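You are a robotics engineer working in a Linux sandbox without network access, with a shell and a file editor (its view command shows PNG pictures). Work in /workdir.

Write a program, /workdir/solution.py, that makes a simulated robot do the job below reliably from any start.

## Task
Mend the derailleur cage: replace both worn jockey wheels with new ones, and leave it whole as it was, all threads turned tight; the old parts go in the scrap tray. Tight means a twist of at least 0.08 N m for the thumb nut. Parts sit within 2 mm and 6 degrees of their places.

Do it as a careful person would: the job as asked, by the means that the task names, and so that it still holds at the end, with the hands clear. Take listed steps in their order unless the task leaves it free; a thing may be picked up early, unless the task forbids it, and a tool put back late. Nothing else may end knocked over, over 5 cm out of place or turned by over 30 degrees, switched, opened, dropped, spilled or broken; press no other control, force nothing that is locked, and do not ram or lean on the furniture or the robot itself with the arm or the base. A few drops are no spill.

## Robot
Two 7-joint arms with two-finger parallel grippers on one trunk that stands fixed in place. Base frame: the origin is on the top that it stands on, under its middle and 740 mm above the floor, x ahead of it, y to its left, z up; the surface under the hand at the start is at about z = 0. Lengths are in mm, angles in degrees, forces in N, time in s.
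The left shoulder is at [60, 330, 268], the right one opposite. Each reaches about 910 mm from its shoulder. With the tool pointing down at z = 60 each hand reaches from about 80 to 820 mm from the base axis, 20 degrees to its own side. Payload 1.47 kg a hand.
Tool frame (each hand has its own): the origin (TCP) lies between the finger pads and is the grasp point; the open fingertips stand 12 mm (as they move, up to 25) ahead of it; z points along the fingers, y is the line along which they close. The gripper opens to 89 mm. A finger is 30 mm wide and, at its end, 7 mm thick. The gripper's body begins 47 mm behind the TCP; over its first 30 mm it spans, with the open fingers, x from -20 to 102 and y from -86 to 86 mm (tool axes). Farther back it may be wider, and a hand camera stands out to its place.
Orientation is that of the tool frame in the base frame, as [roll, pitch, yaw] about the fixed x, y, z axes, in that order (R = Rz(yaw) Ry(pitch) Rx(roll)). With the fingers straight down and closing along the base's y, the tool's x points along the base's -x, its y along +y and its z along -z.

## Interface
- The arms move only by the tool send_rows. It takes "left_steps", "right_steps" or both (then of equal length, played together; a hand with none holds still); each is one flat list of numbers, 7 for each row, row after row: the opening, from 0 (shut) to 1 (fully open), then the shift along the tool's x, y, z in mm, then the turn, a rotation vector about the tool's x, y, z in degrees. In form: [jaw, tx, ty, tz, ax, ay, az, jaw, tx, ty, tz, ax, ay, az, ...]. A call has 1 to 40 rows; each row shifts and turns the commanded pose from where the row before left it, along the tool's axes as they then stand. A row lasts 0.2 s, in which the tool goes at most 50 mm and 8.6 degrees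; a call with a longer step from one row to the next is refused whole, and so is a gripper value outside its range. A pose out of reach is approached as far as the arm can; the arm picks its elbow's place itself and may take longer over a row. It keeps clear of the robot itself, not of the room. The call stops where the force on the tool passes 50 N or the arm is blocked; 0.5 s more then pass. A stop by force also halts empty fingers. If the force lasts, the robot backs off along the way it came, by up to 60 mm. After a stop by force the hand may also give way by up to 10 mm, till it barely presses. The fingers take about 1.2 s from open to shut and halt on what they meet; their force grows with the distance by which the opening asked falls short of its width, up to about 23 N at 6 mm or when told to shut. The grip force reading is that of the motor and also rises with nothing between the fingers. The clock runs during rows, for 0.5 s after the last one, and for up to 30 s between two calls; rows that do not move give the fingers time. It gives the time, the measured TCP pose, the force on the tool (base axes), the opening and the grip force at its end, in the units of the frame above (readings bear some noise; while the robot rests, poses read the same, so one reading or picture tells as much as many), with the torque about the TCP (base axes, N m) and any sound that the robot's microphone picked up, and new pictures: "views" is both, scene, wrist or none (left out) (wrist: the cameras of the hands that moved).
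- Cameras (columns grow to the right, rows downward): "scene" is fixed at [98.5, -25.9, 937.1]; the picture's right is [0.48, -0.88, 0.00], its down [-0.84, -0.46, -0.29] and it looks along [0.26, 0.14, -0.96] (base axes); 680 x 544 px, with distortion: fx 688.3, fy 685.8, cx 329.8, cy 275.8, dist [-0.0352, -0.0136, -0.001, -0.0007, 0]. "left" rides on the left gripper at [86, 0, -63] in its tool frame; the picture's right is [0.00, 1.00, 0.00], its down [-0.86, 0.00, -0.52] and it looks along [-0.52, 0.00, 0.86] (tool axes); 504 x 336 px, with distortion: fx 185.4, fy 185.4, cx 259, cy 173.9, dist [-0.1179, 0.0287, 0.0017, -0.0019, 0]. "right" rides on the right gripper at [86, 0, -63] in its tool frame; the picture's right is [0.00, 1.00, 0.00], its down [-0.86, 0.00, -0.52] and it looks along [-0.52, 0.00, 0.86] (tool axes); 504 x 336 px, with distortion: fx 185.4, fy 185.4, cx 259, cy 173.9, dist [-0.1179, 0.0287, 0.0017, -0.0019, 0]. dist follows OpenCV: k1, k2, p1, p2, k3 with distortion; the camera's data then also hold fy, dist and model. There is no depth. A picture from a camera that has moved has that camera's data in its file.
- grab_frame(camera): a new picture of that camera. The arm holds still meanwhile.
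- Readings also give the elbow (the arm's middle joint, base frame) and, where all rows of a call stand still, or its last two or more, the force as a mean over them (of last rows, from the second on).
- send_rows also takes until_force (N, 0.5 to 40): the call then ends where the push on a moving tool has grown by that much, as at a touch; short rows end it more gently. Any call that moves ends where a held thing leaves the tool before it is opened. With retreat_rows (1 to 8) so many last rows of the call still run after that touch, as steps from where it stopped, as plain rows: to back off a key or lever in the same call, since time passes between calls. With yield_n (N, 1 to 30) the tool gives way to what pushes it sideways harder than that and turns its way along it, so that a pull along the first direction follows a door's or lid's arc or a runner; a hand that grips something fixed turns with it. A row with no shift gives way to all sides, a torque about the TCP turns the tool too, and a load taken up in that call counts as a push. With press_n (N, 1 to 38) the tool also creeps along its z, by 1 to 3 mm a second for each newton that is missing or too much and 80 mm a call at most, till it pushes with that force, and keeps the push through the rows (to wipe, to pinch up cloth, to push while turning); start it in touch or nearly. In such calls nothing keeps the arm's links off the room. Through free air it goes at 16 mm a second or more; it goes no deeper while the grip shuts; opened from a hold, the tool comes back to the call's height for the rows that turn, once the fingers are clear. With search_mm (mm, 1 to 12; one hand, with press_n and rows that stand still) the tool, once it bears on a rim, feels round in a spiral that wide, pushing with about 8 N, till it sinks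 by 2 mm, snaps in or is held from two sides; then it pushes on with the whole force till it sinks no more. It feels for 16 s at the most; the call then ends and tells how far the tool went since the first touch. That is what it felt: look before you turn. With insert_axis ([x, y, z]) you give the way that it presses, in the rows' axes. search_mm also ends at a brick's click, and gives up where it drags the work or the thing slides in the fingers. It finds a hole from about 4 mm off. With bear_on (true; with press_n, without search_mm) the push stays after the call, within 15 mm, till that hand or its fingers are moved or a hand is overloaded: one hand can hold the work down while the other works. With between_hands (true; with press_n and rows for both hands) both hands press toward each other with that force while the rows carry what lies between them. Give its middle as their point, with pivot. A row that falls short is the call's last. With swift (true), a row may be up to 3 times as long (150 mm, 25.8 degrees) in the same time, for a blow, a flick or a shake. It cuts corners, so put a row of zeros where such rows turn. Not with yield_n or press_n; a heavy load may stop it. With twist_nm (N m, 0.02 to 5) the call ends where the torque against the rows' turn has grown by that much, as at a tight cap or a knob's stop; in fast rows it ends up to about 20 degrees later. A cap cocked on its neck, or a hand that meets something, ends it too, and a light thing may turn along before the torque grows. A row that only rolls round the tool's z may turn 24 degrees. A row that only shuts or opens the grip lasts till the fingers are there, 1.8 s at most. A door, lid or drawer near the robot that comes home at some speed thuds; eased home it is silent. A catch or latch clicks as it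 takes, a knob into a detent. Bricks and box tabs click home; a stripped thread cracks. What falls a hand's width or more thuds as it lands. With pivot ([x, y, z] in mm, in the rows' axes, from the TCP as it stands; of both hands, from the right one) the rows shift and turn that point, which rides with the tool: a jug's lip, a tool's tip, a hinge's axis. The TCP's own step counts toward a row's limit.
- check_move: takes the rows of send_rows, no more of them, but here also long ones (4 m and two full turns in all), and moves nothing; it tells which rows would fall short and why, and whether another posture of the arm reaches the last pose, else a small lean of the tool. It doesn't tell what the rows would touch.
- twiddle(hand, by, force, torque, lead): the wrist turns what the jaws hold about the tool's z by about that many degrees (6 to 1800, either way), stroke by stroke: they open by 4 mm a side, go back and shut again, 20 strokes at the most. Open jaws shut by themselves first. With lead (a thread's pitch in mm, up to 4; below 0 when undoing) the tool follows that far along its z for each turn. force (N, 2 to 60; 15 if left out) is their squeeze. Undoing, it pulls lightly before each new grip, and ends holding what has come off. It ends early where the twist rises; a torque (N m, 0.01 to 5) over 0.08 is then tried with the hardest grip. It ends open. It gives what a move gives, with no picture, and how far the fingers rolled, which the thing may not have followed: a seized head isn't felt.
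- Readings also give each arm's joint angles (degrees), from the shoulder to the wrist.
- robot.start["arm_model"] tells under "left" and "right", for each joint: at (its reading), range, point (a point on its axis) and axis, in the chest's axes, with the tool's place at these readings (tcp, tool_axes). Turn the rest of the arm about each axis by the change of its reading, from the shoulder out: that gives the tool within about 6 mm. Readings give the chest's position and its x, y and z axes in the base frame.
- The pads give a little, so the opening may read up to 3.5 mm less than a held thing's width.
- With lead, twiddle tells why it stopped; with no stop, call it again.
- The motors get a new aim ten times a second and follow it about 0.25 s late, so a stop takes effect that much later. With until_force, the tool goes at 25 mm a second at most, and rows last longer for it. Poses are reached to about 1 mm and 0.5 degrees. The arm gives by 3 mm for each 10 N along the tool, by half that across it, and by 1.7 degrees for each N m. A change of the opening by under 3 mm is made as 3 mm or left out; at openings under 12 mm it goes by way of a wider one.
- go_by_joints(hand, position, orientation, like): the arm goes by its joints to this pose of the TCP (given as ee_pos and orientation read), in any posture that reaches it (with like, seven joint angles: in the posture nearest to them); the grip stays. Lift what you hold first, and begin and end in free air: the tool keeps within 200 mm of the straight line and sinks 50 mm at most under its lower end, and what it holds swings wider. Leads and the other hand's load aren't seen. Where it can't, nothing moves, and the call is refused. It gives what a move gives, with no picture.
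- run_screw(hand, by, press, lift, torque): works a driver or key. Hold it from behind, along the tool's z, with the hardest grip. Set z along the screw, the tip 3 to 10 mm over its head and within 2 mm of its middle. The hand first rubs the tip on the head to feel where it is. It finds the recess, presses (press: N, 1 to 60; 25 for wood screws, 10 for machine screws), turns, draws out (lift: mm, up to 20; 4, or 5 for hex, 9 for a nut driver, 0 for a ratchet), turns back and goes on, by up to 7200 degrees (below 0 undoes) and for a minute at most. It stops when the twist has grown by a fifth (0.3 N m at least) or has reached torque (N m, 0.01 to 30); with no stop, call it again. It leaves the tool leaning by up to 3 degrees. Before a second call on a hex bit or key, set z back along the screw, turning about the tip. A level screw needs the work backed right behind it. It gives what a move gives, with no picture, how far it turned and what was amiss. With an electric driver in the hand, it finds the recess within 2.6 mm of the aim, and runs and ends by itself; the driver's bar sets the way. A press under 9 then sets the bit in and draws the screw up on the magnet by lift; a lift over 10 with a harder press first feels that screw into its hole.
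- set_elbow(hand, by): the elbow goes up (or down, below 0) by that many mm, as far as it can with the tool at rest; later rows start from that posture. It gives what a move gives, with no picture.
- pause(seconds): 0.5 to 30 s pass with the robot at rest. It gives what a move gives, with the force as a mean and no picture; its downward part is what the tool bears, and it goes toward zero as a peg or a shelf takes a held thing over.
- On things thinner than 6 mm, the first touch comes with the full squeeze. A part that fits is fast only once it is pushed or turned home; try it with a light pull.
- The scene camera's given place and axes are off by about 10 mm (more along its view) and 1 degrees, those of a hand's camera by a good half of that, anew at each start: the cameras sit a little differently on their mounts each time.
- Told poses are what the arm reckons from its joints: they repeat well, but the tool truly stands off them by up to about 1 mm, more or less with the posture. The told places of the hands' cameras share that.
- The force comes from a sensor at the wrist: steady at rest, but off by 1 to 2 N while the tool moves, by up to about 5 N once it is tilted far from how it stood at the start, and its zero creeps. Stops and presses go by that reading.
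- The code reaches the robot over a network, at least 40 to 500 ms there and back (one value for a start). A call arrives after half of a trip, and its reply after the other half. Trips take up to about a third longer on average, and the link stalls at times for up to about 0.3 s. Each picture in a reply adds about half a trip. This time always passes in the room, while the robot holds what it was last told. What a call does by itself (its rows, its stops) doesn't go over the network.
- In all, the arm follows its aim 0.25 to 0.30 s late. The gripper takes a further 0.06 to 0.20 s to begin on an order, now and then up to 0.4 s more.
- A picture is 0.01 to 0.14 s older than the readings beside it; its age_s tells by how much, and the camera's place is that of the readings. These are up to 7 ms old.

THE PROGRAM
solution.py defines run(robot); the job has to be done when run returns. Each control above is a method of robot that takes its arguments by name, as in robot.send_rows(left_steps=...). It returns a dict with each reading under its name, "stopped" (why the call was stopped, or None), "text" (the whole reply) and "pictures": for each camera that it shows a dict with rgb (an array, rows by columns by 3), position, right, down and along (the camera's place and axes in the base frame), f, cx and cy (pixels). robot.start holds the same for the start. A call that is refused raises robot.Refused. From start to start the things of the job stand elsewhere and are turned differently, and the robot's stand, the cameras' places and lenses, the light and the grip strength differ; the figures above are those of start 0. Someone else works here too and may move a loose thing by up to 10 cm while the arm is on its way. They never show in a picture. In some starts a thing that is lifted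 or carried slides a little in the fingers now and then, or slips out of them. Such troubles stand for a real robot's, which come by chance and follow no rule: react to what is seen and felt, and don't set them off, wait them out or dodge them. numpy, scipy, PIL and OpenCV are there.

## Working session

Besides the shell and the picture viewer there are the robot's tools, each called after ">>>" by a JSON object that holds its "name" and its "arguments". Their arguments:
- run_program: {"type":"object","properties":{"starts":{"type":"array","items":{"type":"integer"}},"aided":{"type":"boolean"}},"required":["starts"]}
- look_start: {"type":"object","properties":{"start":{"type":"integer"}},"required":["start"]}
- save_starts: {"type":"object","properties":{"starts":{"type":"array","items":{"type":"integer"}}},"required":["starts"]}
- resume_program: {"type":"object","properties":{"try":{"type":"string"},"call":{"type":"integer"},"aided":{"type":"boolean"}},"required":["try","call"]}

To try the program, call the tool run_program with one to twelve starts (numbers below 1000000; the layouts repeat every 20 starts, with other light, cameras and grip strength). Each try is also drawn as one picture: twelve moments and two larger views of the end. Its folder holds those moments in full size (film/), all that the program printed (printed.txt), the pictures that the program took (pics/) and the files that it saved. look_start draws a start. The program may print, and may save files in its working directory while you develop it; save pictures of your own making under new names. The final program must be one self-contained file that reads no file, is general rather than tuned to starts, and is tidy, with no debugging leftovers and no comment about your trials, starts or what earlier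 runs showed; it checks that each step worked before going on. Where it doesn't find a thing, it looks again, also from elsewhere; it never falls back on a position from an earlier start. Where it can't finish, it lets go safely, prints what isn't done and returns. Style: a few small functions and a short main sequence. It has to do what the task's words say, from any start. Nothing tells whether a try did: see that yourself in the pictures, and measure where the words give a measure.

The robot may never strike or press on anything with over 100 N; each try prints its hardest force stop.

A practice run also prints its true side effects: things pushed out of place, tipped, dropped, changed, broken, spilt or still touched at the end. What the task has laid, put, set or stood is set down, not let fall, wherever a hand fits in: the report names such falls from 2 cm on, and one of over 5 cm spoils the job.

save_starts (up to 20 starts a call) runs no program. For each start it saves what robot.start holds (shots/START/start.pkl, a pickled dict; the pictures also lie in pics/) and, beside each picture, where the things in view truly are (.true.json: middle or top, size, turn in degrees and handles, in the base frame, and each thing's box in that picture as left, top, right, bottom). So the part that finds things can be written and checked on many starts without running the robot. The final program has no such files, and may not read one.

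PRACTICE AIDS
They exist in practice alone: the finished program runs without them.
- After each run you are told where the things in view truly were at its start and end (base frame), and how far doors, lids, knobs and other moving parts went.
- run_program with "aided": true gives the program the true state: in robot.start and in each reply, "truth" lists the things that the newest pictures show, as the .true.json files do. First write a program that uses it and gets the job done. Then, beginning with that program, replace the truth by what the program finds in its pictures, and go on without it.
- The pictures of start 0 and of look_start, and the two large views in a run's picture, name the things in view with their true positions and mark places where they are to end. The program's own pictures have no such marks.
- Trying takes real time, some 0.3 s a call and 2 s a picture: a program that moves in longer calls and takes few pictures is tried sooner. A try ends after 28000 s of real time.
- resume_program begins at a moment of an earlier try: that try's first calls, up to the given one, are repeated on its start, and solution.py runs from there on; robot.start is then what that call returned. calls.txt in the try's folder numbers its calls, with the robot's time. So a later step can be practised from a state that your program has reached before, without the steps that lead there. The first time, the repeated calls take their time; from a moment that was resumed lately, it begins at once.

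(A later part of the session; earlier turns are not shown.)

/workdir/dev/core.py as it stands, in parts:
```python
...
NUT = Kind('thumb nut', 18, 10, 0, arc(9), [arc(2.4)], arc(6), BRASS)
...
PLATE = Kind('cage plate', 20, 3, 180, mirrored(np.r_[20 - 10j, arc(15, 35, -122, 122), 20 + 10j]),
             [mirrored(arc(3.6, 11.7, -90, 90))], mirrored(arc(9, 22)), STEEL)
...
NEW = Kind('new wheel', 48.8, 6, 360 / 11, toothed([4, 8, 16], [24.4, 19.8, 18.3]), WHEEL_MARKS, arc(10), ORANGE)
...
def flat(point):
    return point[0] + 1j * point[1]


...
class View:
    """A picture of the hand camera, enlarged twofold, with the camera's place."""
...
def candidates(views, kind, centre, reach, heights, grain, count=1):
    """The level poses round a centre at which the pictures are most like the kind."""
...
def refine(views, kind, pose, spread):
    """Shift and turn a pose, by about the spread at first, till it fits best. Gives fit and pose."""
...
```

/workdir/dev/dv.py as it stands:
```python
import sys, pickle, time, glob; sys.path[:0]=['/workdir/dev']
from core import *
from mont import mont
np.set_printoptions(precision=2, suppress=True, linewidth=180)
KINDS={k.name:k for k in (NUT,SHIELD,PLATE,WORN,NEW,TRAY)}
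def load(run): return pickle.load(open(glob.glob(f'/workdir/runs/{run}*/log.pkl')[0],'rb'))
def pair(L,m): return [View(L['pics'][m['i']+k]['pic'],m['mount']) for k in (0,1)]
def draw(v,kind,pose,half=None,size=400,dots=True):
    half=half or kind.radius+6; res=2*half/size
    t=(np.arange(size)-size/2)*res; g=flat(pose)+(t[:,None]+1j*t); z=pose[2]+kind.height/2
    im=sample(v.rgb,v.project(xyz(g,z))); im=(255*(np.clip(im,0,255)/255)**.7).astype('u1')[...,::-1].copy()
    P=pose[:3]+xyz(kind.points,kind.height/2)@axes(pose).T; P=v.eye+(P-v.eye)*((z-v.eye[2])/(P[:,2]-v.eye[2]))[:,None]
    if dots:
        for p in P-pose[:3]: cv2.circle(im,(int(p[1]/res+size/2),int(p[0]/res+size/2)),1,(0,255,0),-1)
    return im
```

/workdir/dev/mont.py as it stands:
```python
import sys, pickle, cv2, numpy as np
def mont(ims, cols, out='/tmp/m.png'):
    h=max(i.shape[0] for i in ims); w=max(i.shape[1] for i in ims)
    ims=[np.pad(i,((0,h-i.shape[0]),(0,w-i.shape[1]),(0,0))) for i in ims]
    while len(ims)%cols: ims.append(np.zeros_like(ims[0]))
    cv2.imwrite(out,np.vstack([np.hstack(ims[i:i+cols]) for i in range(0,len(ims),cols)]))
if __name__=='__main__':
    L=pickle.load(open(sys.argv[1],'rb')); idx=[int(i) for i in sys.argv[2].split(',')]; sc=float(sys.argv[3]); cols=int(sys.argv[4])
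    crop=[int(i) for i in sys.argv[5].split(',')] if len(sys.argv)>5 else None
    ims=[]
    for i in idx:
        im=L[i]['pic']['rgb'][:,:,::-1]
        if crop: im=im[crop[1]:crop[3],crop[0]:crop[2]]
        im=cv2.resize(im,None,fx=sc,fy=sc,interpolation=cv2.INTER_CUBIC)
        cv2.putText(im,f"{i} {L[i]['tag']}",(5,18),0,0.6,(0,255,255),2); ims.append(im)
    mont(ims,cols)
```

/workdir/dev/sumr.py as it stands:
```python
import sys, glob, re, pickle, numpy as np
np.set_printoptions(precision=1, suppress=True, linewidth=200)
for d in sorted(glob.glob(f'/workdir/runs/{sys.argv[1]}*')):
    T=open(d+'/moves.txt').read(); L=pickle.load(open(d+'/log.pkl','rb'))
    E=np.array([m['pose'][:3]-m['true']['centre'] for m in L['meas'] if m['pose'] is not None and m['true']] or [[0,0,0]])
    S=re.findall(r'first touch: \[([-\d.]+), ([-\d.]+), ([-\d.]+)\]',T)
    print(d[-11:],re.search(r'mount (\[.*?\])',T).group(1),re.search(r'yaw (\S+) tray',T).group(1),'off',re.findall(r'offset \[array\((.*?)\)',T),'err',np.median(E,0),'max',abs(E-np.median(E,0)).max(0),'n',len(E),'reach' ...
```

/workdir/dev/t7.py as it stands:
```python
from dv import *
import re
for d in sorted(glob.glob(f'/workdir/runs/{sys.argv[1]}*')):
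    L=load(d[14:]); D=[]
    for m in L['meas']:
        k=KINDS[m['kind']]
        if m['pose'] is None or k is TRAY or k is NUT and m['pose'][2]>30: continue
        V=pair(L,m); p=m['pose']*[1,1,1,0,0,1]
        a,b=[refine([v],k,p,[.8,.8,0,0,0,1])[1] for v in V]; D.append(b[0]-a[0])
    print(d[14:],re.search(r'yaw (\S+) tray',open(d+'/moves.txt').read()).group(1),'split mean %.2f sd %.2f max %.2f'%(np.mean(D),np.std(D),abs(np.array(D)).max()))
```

```bash
cd /workdir/dev; python sumr.py 023 | cut -c1-250; python t7.py 023; grep -B7 -A16 "shield False" ../runs/023_start32/moves.txt | grep -v "send  " | cut -c1-200; grep -c "WIDE" ../runs/023*/moves.txt | tr '\n' ' '; grep -h "BRING\|WIDE\|pick\|seat" ../runs/023_start42/moves.txt | tr '\n' ';' | cut -c1-1800
```

```text
023_start26 [-5.2 -5.1  8.6 -0.3  0.2 -0.2] -89.9 off ['[ 0.3, -0.5,  0. ]'] err [ 0.5 -0.5 -0.6] max [0.8 0.5 0.7] n 34 reach 0 search [0.3]
023_start27 [-3.3  5.2 -2.  -0.5  0.5  0.5] -90.0 off ['[-1.2, -0.6,  0. ]'] err [-1.3 -0.5  0.1] max [0.7 0.6 1. ] n 34 reach 0 search [0.5, 0.6]
023_start28 [ 2.1  1.1  0.1  0.3  0.4 -0.1] -89.9 off ['[-0.4,  1. ,  0. ]'] err [-1.6  1.1 -0.5] max [0.7 0.8 1.3] n 34 reach 0 search []
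023_start29 [-2.4 -5.9  2.4 -0.   0.8  0.7] -90.1 off ['[ 1. , -0.6,  0. ]'] err [ 0.7 -0.6 -0.2] max [0.5 0.5 0.7] n 34 reach 0 search [0.4]
023_start30 [-2.8  0.7  6.   0.1  0.7  0.1] -89.9 off ['[-0.2, -0.8,  0. ]'] err [-0.1 -0.5 -0.4] max [0.6 0.5 0.8] n 34 reach 0 search []
023_start31 [ 1.5 -2.5 -3.3 -0.7 -0.3  0.1] -89.9 off ['[-0.3, -1.2,  0. ]'] err [-0.2 -0.4 -0.2] max [0.6 0.7 0.6] n 34 reach 0 search [0.8, 0.3, 0.7]
023_start32 [ 5.8  4.3 13.4 -0.1  0.   0.7] -90.1 off ['[ 0.8, -1.3,  0. ]'] err [ 0.4 -0.8 -0.2] max [0.7 0.6 0.7] n 36 reach 0 search [0.8, 0.5, 0.5]
023_start33 [-2.6 -4.4 -4.6 -0.1  0.3  0.1] -89.9 off ['[-0.1,  0.5,  0. ]'] err [0.1 0.7 0.1] max [0.6 0.7 1. ] n 34 reach 0 search [1.4, 0.7]
023_start34 [-8.  -3.  -0.8 -0.2 -0.4  0.1] -90.2 off ['[0.5, 1. , 0. ]'] err [0.5 1.6 0. ] max [0.6 0.6 0.8] n 34 reach 0 search [0.7]
023_start35 [ 1.2  7.2  4.7 -0.3 -0.1 -0.1] -89.7 off ['[0.5, 0.9, 0. ]'] err [ 0.8  0.4 -0.3] max [0.6 0.7 0.7] n 34 reach 0 search [0.4]
023_start37 [-1.9 -1.1 -8.4 -0.2  0.3 -0.9] -89.9 off ['[ 0.9, -0.3,  0. ]'] err [-0.  -0.3 -0.2] max [0.8 0.5 0.9] n 34 reach 0 search [1.0]
023_start42 [  4.    0.9 -11.6  -0.3  -0.1  -0.3] -89.4 off ['[-0.9,  0.2,  0. ]'] err [-1.7  0.3  0.1] max [1.3 0.8 3.6] n 35 reach 0 search [0.4, 1.4, 0.7, 1.0]
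023_start26 -89.9 split mean -0.07 sd 0.19 max 0.58
023_start27 -90.0 split mean -0.07 sd 0.22 max 0.75
023_start28 -89.9 split mean -0.14 sd 0.38 max 1.07
023_start29 -90.1 split mean -0.21 sd 0.30 max 0.87
023_start30 -89.9 split mean 0.00 sd 0.16 max 0.52
023_start31 -89.9 split mean -0.18 sd 0.24 max 0.60
023_start32 -90.1 split mean -0.10 sd 0.27 max 0.90
023_start33 -89.9 split mean -0.02 sd 0.15 max 0.33
023_start34 -90.2 split mean -0.29 sd 0.18 max 0.61
023_start35 -89.7 split mean 0.10 sd 0.19 max 0.49
023_start37 -89.9 split mean -0.05 sd 0.20 max 0.38
023_start42 -89.4 split mean 0.37 sd 0.55 max 1.28
BRING bearing shield g
  measure bearing shield guess [325.   -3.9   5.6] -> 1.02 [324.9  -3.7   5.7  -0.    0.   -2.1] true ([324.0, -3.0, 6.0], -90.0, 0)
    230 send {'until_force': 5} [324.5  -2.2  35.9] yaw -90.3 F [ 0.1 -0.3  0.3] w 30.8 J3 7.8 t 742.6 
    231 send {'until_force': 3} [325.   -1.8  32.9] yaw -90.3 F [-0.3 -0.3  0.8] w 30.8 J3 7.8 t 744.3 ["stopped in row 5 (right hand): the force on the tool changed by as much as was asked; the comma
  pick bearing shield False hang 18.7 w 30.8
  measure bearing shield guess [324.9  -3.7   5.7] -> 0.11 [310.    9.8  12.    0.   -0.    1.2] true ([296.0, -13.0, 6.0], -91.0, 0)
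  measure bearing shield guess [324.9  -3.7   5.7] -> 0.17 [329.3  13.9  10.5   0.   -0.    3. ] true ([296.0, -13.0, 6.0], -91.0, 0)
  WIDE bearing shield guess [324.9  -3.7  35. ] -> 1.14 [296.4 -14.    6.2  -0.    0.   -4.9] true ([296.0, -13.0, 6.0], -91.0, 0)
  measure bearing shield guess [296.4 -14.    6.2] -> 1.03 [296.3 -14.    5.7  -0.    0.   -2.1] true ([296.0, -13.0, 6.0], -91.0, 0)
    250 send {'until_force': 5} [295.4 -12.5  36.4] yaw -15.4 F [-0.1 -0.1  0.2] w 30.8 J3 -20.6 t 775.4 
    251 send {'until_force': 3} [295.3 -12.9  28.8] yaw -15.4 F [0.  0.  0.8] w 30.8 J3 -19.9 t 777.5 ["stopped in row 7 (right hand): the force on the tool changed by as much as was asked; the comman
../runs/023_start26/moves.txt:0 ../runs/023_start27/moves.txt:0 ../runs/023_start28/moves.txt:0 ../runs/023_start29/moves.txt:0 ../runs/023_start30/moves.txt:0 ../runs/023_start31/moves.txt:0 ../runs/023_start32/moves.txt:1 ../runs/023_start33/moves.txt:0 ../runs/023_start34/moves.txt:0 ../runs/023_start35/moves.txt:0 ../runs/023_start37/moves.txt:0 ../runs/023_start42/moves.txt:0 BRING thumb nut lay_aside;  pick thumb nut True hang 26.6 w 18.1;  pick thumb nut True hang 27.2 w 18.1;BRING thumb nut lay_aside;  pick thumb nut True hang 26.6 w 17.6;BRING cage plate lay_aside;  pick cage plate True hang 21.9 w 20.0;BRING bearing shield lay_aside;  pick bearing shield True hang 25.0 w 21.9;BRING bearing shield lay_aside;  pick bearing shield True hang 25.1 w 21.9;BRING worn wheel lay_in_tray;  pick worn wheel True hang 19.4 w 48.9;BRING worn wheel lay_in_tray;  pick worn wheel True hang 18.9 w 48.9;BRING new wheel g;  pick new wheel True hang 18.3 w 48.9;  seat new wheel True;BRING new wheel g;  pick new wheel True hang 18.7 w 48.9;  seat new wheel True;BRING bearing shield g;  pick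 bearing shield True hang 25.9 w 21.9;  seat bearing shield True;BRING bearing shield g;  pick bearing shield True hang 25.0 w 21.9;  seat bearing shield True;BRING cage plate g;  pick cage plate True hang 22.8 w 20.0;  seat cage plate True;BRING thumb nut g;  pick thumb nut True hang 27.1 w 18.1;  seat thumb nut True;BRING thumb nut g;  pick thumb nut True hang 27.3 w 17.6;  seat thumb nut True;
```

```bash
cd /workdir/dev; head -14 ../runs/023_start42/moves.txt | cut -c1-140; cat > t15.py <<'E'
from dv import *
import re
def true_obs(L,n):
    pics=L['pics']; 
    return pics
for run in sys.argv[1:]:
    L=load(run); mount=L['meas'][0]['mount']; n0=L['meas'][0]['i']
    print(run,'mount',mount)
    T=[t for t in L['pics'][n0-8]['truth']+L['pics'][n0-7]['truth'] if t['name'] in ('thumb nut','cage plate','new jockey wheel')]
    T={tuple(t['centre']):t for t in T}.values()
    for p in L['pics'][n0-8:n0]:
        v=View(p['pic'],mount); row=[]
        for t in T:
            K={'thumb nut':NUT,'cage plate':PLATE,'new jockey wheel':NEW}[t['name']]; c=np.array(t['centre'],float); c[2]+=.5*(K is PLATE)
            g=candidates([v],K,flat(c),4,[c[2]],.7)[0]; f,q=refine([v],K,g,[1,1,0,0,0,2]); row.append('%s %.2f %5.1f %5.1f'%(K.name[:3],f,*(q[:2]-c[:2])))
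        print(' | '.join(row))
E
python t15.py 023_start42 023_start27; python - <<'E'
from dv import *
L=load('023_start42')
for m in L['meas']:
    if m['pose'] is not None: print(m['kind'][:6],m['true']['centre'],(m['pose'][:3]-m['true']['centre']).round(1),end='; ')
E
```

```text
    1 send  [390.8  14.4 370.8] yaw 0.1 F [ 0.   0.1 -0.1] w 88.8 J3 6.1 t 1.6 
    2 send  [329.8  80.4 269.3] yaw 0.3 F [-0.1  0.1  0.1] w 88.8 J3 8.9 t 3.1 
    4 send  [278.3 155.6 199.8] yaw 0.3 F [ 0.2 -0.2  0. ] w 88.8 J3 13.1 t 6.7 
    5 send  [288.5  75.5 199.8] yaw -0.2 F [-0.4  0.   0. ] w 88.8 J3 11.6 t 7.9 
    7 send  [289.3 235.2 199.6] yaw -0.2 F [-0.1  0.2  0. ] w 88.8 J3 12.1 t 9.7 
    9 send  [278.5 145.2 200. ] yaw -90.0 F [-0.2 -0.2 -0.3] w 88.8 J3 2.4 t 12.9 
    11 send  [269.5 155.4 199.4] yaw -180.3 F [ 0.1  0.3 -0.2] w 88.8 J3 -6.5 t 16.1 
    13 send  [243.4 155.  109.9] yaw -180.2 F [-0.3  0.3  0.1] w 88.8 J3 -4.5 t 17.6 
    15 send  [279.  119.9 109.8] yaw -90.0 F [-0.4 -0.4 -0.3] w 88.8 J3 3.7 t 20.9 
    17 send  [314.4 205.8 109.9] yaw 0.2 F [-0.4  0.2 -0.9] w 88.8 J3 18.6 t 24.1 
    19 send  [314.  105.2 110.3] yaw 0.1 F [-0.4  0.1  0.1] w 88.8 J3 18.1 t 25.5 
mount [  4.    0.9 -11.6  -0.3  -0.1  -0.3] origin (328.5+161.1j) yaw -89.4 tray [293.1 -60.8  11.    0.    0.    0. ]
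BRING thumb nut lay_aside
    21 send  [313.6 106.2 150.3] yaw 0.1 F [-0.3  0.3 -0.3] w 88.8 J3 19.0 t 39.1 
023_start42 mount [  4.02   0.9  -11.58  -0.33  -0.13  -0.3 ]
new 0.69  -2.7   0.1 | new 0.74  -1.8  -0.3 | cag 0.81  -1.4   1.1 | thu 0.70  -2.2   1.3 | thu 0.72  -1.3   0.7
new 0.75  -2.1   0.2 | new 0.69  -1.0   0.1 | cag 0.82  -1.2   0.9 | thu 0.74  -1.6   1.4 | thu 0.76  -0.8   1.1
new 0.70  -2.2  -0.1 | new 0.61  -1.3  -0.2 | cag 0.86  -1.3   0.8 | thu 0.67  -2.1   1.1 | thu 0.60  -1.0   0.9
new 0.66  -2.2   0.7 | new 0.62  -1.1   0.4 | cag 0.83  -1.3   1.4 | thu 0.70  -1.8   1.5 | thu 0.59  -0.2   1.7
new 0.62  -2.2   0.5 | new 0.64  -1.1   0.1 | cag 0.83  -1.2   1.0 | thu 0.59  -1.6   1.2 | thu 0.67  -1.2   0.8
new 0.74  -2.4  -0.3 | new 0.63  -1.6  -0.3 | cag 0.81  -1.5   0.6 | thu 0.59  -2.1   0.7 | thu 0.73  -1.3   0.6
new 0.79  -3.0   0.3 | new 0.68  -1.9   0.2 | cag 0.65  -1.9   1.4 | thu 0.79  -2.3   1.4 | thu 0.73  -1.4   1.0
new 0.67  -2.5   0.6 | new 0.76  -1.6   0.0 | cag 0.68  -0.8   1.2 | thu 0.80  -1.3   2.0 | thu 0.81  -0.4   1.1
023_start27 mount [-3.25  5.18 -2.03 -0.51  0.48  0.5 ]
new 0.68  -1.5  -0.6 | new 0.76  -1.6  -0.7 | cag 0.77  -1.2  -0.6 | thu 0.67  -1.6  -0.8 | thu 0.73  -1.4  -0.8
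new 0.77  -1.7  -0.6 | new 0.70  -1.8  -0.5 | cag 0.80  -1.6  -1.0 | thu 0.70  -1.5  -0.3 | thu 0.75  -1.7  -0.5
new 0.72  -1.4  -0.7 | new 0.64  -1.6  -0.7 | cag 0.86  -1.3  -0.8 | thu 0.66  -1.8  -0.5 | thu 0.66  -1.3  -0.9
new 0.67  -1.6  -0.5 | new 0.64  -1.8  -0.6 | cag 0.87  -1.5  -0.6 | thu 0.71  -1.5  -0.7 | thu 0.69  -1.4  -0.5
new 0.66  -1.2  -0.3 | new 0.66  -1.3  -0.5 | cag 0.85  -1.2  -0.6 | thu 0.61  -1.2  -0.3 | thu 0.63  -1.3  -0.7
new 0.76  -1.2  -0.8 | new 0.65  -1.4  -0.8 | cag 0.72  -1.0  -0.9 | thu 0.62  -1.1  -1.0 | thu 0.74  -1.1  -1.0
new 0.80  -1.4  -0.4 | new 0.67  -1.4  -0.3 | cag 0.63  -1.6  -0.5 | thu 0.80  -1.1  -0.6 | thu 0.70  -1.3  -0.7
new 0.64  -1.5  -0.6 | new 0.79  -1.6  -0.6 | cag 0.62  -1.7  -0.9 | thu 0.55  -1.6  -0.3 | thu 0.78  -1.3  -0.7
thumb  [330.0, 125.0, 59.0] [-1.9  0.1  0.8]; thumb  [376.0, 41.0, 9.0] [-0.4  0.4 -3.1]; thumb  [376.0, 40.0, 9.0] [-1.7  0.5 -0.9]; thumb  [330.0, 195.0, 59.0] [-2.2  0.5  1.7]; thumb  [271.0, 252.0, 9.0] [-1.7 -0.4  0.3]; cage p [330.0, 160.0, 52.0] [-1.8  0.2  0.9]; cage p [441.0, 72.0, 14.0] [-1.2 -0.5  0.3]; bearin [330.0, 125.0, 49.0] [-1.9  0.7  0.7]; bearin [326.0, 48.0, 6.0] [-1.7  0.  -1.1]; bearin [330.0, 195.0, 49.0] [-2.1  0.5 -0.5]; bearin [392.0, 126.0, 6.0] [-1.4  0.5  0.2]; worn w [330.0, 125.0, 44.0] [-1.7  0.3  0.2]; scrap  [295.0, -68.0, 11.0] [-1.9  0.3  0.1]; worn w [264.0, -68.0, 7.0] [-1.1 -0.2 -0.9]; scrap  [295.0, -68.0, 11.0] [-1.7  0.3  0.5]; worn w [330.0, 195.0, 44.0] [-1.6  0.4  0.9]; scrap  [295.0, -68.0, 11.0] [-1.9  0.3 -0.4]; worn w [323.0, -68.0, 7.0] [-0.7  0.6 -0.2]; scrap  [295.0, -68.0, 11.0] [-1.4  0.2 -0.1]; new wh [238.0, 120.0, 15.0] [-1.5  0.4 -0.3]; new wh [330.0, 125.0, 44.0] [-1.8  0.3  0.8]; new wh [238.0, 205.0, 15.0] [-2.7  0.3 -0.4]; new wh [330.0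, 195.0, 44.0] [-1.8  0.6  0.6]; bearin [326.0, 48.0, 6.0] [-1.5 -0.   0.1]; bearin [330.0, 125.0, 49.0] [-1.8  0.5  0.1]; bearin [392.0, 126.0, 6.0] [-1.   0.2 -1.6]; bearin [330.0, 195.0, 49.0] [-2.4  0.8  0.3]; cage p [441.0, 72.0, 14.0] [-0.7 -0.4 -0.4]; cage p [330.0, 160.0, 52.0] [-1.4  0.4  1.6]; thumb  [376.0, 40.0, 9.0] [-1.2  0.8 -3.5]; thumb  [330.0, 125.0, 63.0] [-1.6  0.2 -0.3]; thumb  [330.0, 125.0, 59.0] [-2.3  0.5  0.2]; thumb  [271.0, 252.0, 9.0] [-2.2 -0.   1. ]; thumb  [330.0, 195.0, 63.0] [-1.6 -0.1 -0.2]; thumb  [330.0, 195.0, 59.0] [-1.8  0.2  0.6]; 
```

```bash
cd /workdir; cat src/a_vision.py
```

```text
"""Replace both jockey wheels of the derailleur cage with the right hand.

Lengths are in mm and angles in degrees. Points in the table's plane are complex numbers, x + iy.
A pose is [x, y, z, tilt about x, tilt about y, yaw] of a part's middle.
"""
from contextlib import suppress
from dataclasses import dataclass
from itertools import product

import cv2
import numpy as np
from scipy.optimize import least_squares
from scipy.spatial.transform import Rotation

BOARD_TOP, STUD_TOP, THREAD_START = 4, 61, 60
PITCH, TIGHT = .8, .12                      # of the thumb nuts, mm and N m
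STUDS, PLATE_REST = np.array([-35j, 35j]), 110 - 90j
PARKING = np.array([45 - 120j, -58 + 92j, -5 - 112j, 62 - 35j, 115 + 10j, 60 + 92j])
FIXTURES = [                                # on the board, as bars: one end, other end, half width, top
    (-15 - 65j, -15 + 67j, 16, 9), (15 - 65j, 15 + 67j, 16, 9), (-35j, 35j, 15, 37),
    (65j, 65j, 14, 37), (12 + 60j, 62 + 43j, 15, 32), (62 + 43j, 76 + 20j, 13, 32),
    (92 - 55j, 128 - 55j, 3, 12), (92 - 125j, 128 - 125j, 3, 12),
    *[(stud, stud, 3, STUD_TOP) for stud in STUDS],
    *[(rest, rest, 9, 14) for rest in (-92 - 40j, -92 + 45j, -105 - 120j, -50 - 120j,
                                       -105 + 120j, -45 + 120j, 20 + 120j, 80 + 120j)],
    (205 - 230j, 205 + 230j, 10, 90),
]
FINGER = [(0, 0), (7, 0), (14, 14), (24, 32)]   # a finger's outer side: thickness at a height over its tip
PLAY = 9                                    # by which the fingers open wider than a part
HOVER = 100                                 # TCP height at which the fingers clear the cage
POSTURE = [55, 15, 0, 110, 0, 60, -120]     # of the right arm, with its elbow well out
SURVEY_SPOTS = [330 + 80j, 330 - 100j, 430 + 80j, 330 + 220j]
CALIBRATION = [                             # yaw, height and shift of the hand
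    (0, 200, 10 - 80j), (0, 200, 10 + 80j), (-90, 200, 10), (-180, 200, 10),
    (-180, 110, 35), (-90, 110, 35), (0, 110, 35 + 50j), (0, 110, 35 - 50j)]
CLEAR_FIT = .4                              # share of a part's lines that has to show
COLOUR_FIT = .26                            # what its colour counts on top of that
LEVEL, ON_SIDE = 7, 60                      # tilts up to which a part lies flat, and from which on its side
TRIES = 10


# ---------------------------------------------------------------- shapes of the things

def way(angle):
    return np.exp(1j * np.radians(angle))


def arc(radius, centre=0, start=0, end=360):
    return centre + radius * way(np.linspace(start, end, 40))


def mirrored(half):
    return np.r_[half, -half]


def rounded_box(corner, radius):
    return mirrored(np.r_[arc(radius, corner.conjugate(), -90, 0), arc(radius, corner, 0, 90)])


def toothed(angles, radii):
    """Outline of a wheel with eleven teeth, from one flank of a tooth."""
    flank = np.array(radii) * way(np.array(angles))
    return np.outer(way(np.arange(11) * 360 / 11), np.r_[flank[::-1].conj(), flank]).ravel()


def trace(corners):
    """Evenly spaced points on a closed line, and the line's direction at each."""
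    line = np.append(corners, corners[0])
    length = np.r_[0, np.cumsum(abs(np.diff(line)))]
    at = np.linspace(0, length[-1], max(8, int(length[-1] / 1.5)), endpoint=False)
    along = np.interp(at + .2, length, line) - np.interp(at - .2, length, line)
    return np.interp(at, length, line), along / abs(along)


class Kind:
    """A flat thing: the width at which it is gripped, its height, the turn after which it looks the same,
    its outline, the lines on its top, and a ring of its face with the least and most of its colour."""

    def __init__(self, name, width, height, period, rim, marks, face, tint):
        self.name, self.width, self.height, self.period = name, width, height, period
        self.radius, self.face, self.tint = abs(rim).max(), face, tint
        lines = [trace(line) for line in [rim, *marks]]
        self.points, self.tangents = np.hstack(lines)
        self.on_rim = np.arange(len(self.points)) < len(lines[0][0])


# Colours are given as red, green over red, and blue over red.
BRASS, STEEL = [(70, .58, 0), (300, .9, .29)], [(80, .82, .7), (300, 1.12, 1.15)]
GRIME, ORANGE = [(35, .72, .55), (170, 1.05, .97)], [(80, .3, 0), (300, .7, .4)]
RED = [(50, .1, .1), (300, .68, .62)]
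WHEEL_MARKS = [arc(1.6, 13.4 * way((k + .5) * 360 / 11)) for k in range(11)] + [arc(2.7), arc(8)]
NUT = Kind('thumb nut', 18, 10, 0, arc(9), [arc(2.4)], arc(6), BRASS)
SHIELD = Kind('bearing shield', 22, 4, 0, arc(11), [arc(2.7)], arc(9), STEEL)
PLATE = Kind('cage plate', 20, 3, 180, mirrored(np.r_[20 - 10j, arc(15, 35, -122, 122), 20 + 10j]),
             [mirrored(arc(3.6, 11.7, -90, 90))], mirrored(arc(9, 22)), STEEL)
WORN = Kind('worn wheel', 48.8, 6, 360 / 11, toothed([.8, 7, 16], [24.5, 18, 16.8]), WHEEL_MARKS, arc(10), GRIME)
NEW = Kind('new wheel', 48.8, 6, 360 / 11, toothed([4, 8, 16], [24.4, 19.8, 18.3]), WHEEL_MARKS, arc(10), ORANGE)
TRAY = Kind('scrap tray', 90, 22, 180, rounded_box(62 + 37j, 8), [rounded_box(62 + 37j, 4.7)],
            rounded_box(57 + 32j, 5), RED)


# ---------------------------------------------------------------- seeing

def flat(point):
    return point[0] + 1j * point[1]


def xyz(point, z):
    return np.stack(np.broadcast_arrays(np.real(point), np.imag(point), z), -1).astype(float)


def tilt(pose):
    return np.hypot(*pose[3:5])


def axes(poses):
    return Rotation.from_euler('zyx', poses[..., :2:-1], degrees=True).as_matrix()


def edges(image):
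    """Each pixel's edge as a doubled direction of the gradient, of length 1 on a clear edge."""
    down, right = np.gradient(cv2.GaussianBlur(image, (0, 0), 1.1), axis=(0, 1))
    doubled = ((right + 1j * down) ** 2).sum(-1)
    strength = np.sqrt(abs(doubled))
    faint = .015 * (cv2.blur(image, (9, 9)).mean(-1) + 20)
    doubled /= (strength + 1e-6) * (cv2.dilate(strength, np.ones((5, 5))) + faint)
    return np.dstack([doubled.real, doubled.imag]).astype(np.float32)


def sample(image, pixels):
    return cv2.remap(image, np.float32(pixels.real), np.float32(pixels.imag), cv2.INTER_LINEAR)


class View:
    """A picture of the hand camera, enlarged twofold, with the camera's place."""

    def __init__(self, picture, mount):
        self.picture = picture
        self.rgb = cv2.resize(np.float32(picture['rgb']), None, fx=2, fy=2, interpolation=cv2.INTER_CUBIC)
        self.edges = edges(self.rgb)
        self.remount(mount)

    def remount(self, mount):
        """Correct the told place by a shift and a turn in the camera's own axes."""
        told = np.array([self.picture[axis] for axis in ('right', 'down', 'along')]).T
        self.eye = self.picture['position'] + told @ mount[:3]
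        self.axes = told @ Rotation.from_rotvec(mount[3:], degrees=True).as_matrix()
        return self

    def project(self, points):
        lens = self.picture
        k1, k2, p1, p2, k3 = lens['dist']
        seen = (points - self.eye) @ self.axes
        x, y = (np.clip(seen[..., k] / seen[..., 2].clip(1), -3, 3) for k in (0, 1))
        r2 = x * x + y * y
        bulge = 1 + r2 * (k1 + r2 * (k2 + r2 * k3))
        column = lens['cx'] + lens['f'] * (x * bulge + 2 * p1 * x * y + p2 * (r2 + 2 * x * x))
        row = lens['cy'] + lens['fy'] * (y * bulge + 2 * p2 * x * y + p1 * (r2 + 2 * y * y))
        return 2 * (column + 1j * row) + .5 + .5j

    def agreement(self, kind, poses):
        """For each pose, the share of the kind's lines that the picture shows there."""
        turn, middle = axes(poses), poses[:, None, :3]
        eye = (self.eye - middle) @ turn
        near_side = kind.on_rim & (((flat(eye.T).T - kind.points) / kind.tangents).imag < 0)
        z = kind.height * (.5 - near_side) * np.sign(eye[..., 2])
        pixels, ahead = (self.project(middle + xyz(points, z) @ turn.swapaxes(1, 2))
                         for points in (kind.points, kind.points + .1 * kind.tangents))
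        found = sample(self.edges, pixels).view(np.complex64)[..., 0]
        return -(found * np.exp(-2j * np.angle(ahead - pixels))).real.mean(-1)

    def shows_colour(self, kind, pose):
        points = pose[:3] + xyz(kind.face, 0) @ axes(pose).T
        red, green, blue = sample(self.rgb, self.project(points)[None])[0].clip(1).T
        tint = np.c_[red, green / red, blue / red]
        return ((tint > kind.tint[0]) & (tint < kind.tint[1])).all(1).mean() > .5


def stencil(kind, yaw, grain):
    size = int(kind.radius / grain) + 3
    at = np.round(kind.points * way(yaw) / grain) + size * (1 + 1j)
    out = np.zeros((2 * size + 1, 2 * size + 1), np.complex64)
    np.add.at(out, (at.imag.astype(int), at.real.astype(int)), -(kind.tangents * way(yaw)) ** 2)
    return np.dstack([out.real, out.imag]) / len(at)


def candidates(views, kind, centre, reach, heights, grain, count=1):
    """The level poses round a centre at which the pictures are most like the kind."""
    yaws = np.arange(0, kind.period or 1, np.degrees(2.5 * grain / kind.radius))
    stencils = [stencil(kind, yaw, grain) for yaw in yaws]
    border, inner = len(stencils[0]) // 2, int(reach / grain)
    steps = np.arange(-inner - border, inner + border + 1) * grain
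    grid = centre + steps + 1j * steps[:, None]
    best = np.full((2 * inner + 1,) * 2, -1.)
    poses = np.dstack([xyz(grid[border:-border, border:-border], 0), np.zeros(best.shape + (3,))])
    for z in heights:
        field = sum(edges(sample(view.rgb, view.project(xyz(grid, z + kind.height / 2)))) for view in views)
        for yaw, shape in zip(yaws, stencils):
            score = cv2.matchTemplate(field, shape, cv2.TM_CCORR)
            poses[score > best, 2:] = z, 0, 0, yaw
            best = np.maximum(best, score)
    peaks = best >= cv2.dilate(best, np.ones((15, 15)))
    return poses[peaks][np.argsort(-best[peaks])[:count]]


def refine(views, kind, pose, spread):
    """Shift and turn a pose, by about the spread at first, till it fits best. Gives fit and pose."""
    random = np.random.default_rng(0)
    shape = np.diag(np.array(spread, float))
    for _ in range(14):
        steps = random.standard_normal((200, 6)) @ shape
        fit = np.mean([view.agreement(kind, pose + steps) for view in views], 0)
        good = steps[np.argsort(-fit)[:25]]
        pose = pose + good.mean(0)
        sizes, ways = np.linalg.eigh(good.T @ good / len(good))
        shape = (ways * np.sqrt(sizes.clip(0))).T
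    return np.mean([view.agreement(kind, pose[None])[0] for view in views]), pose
```

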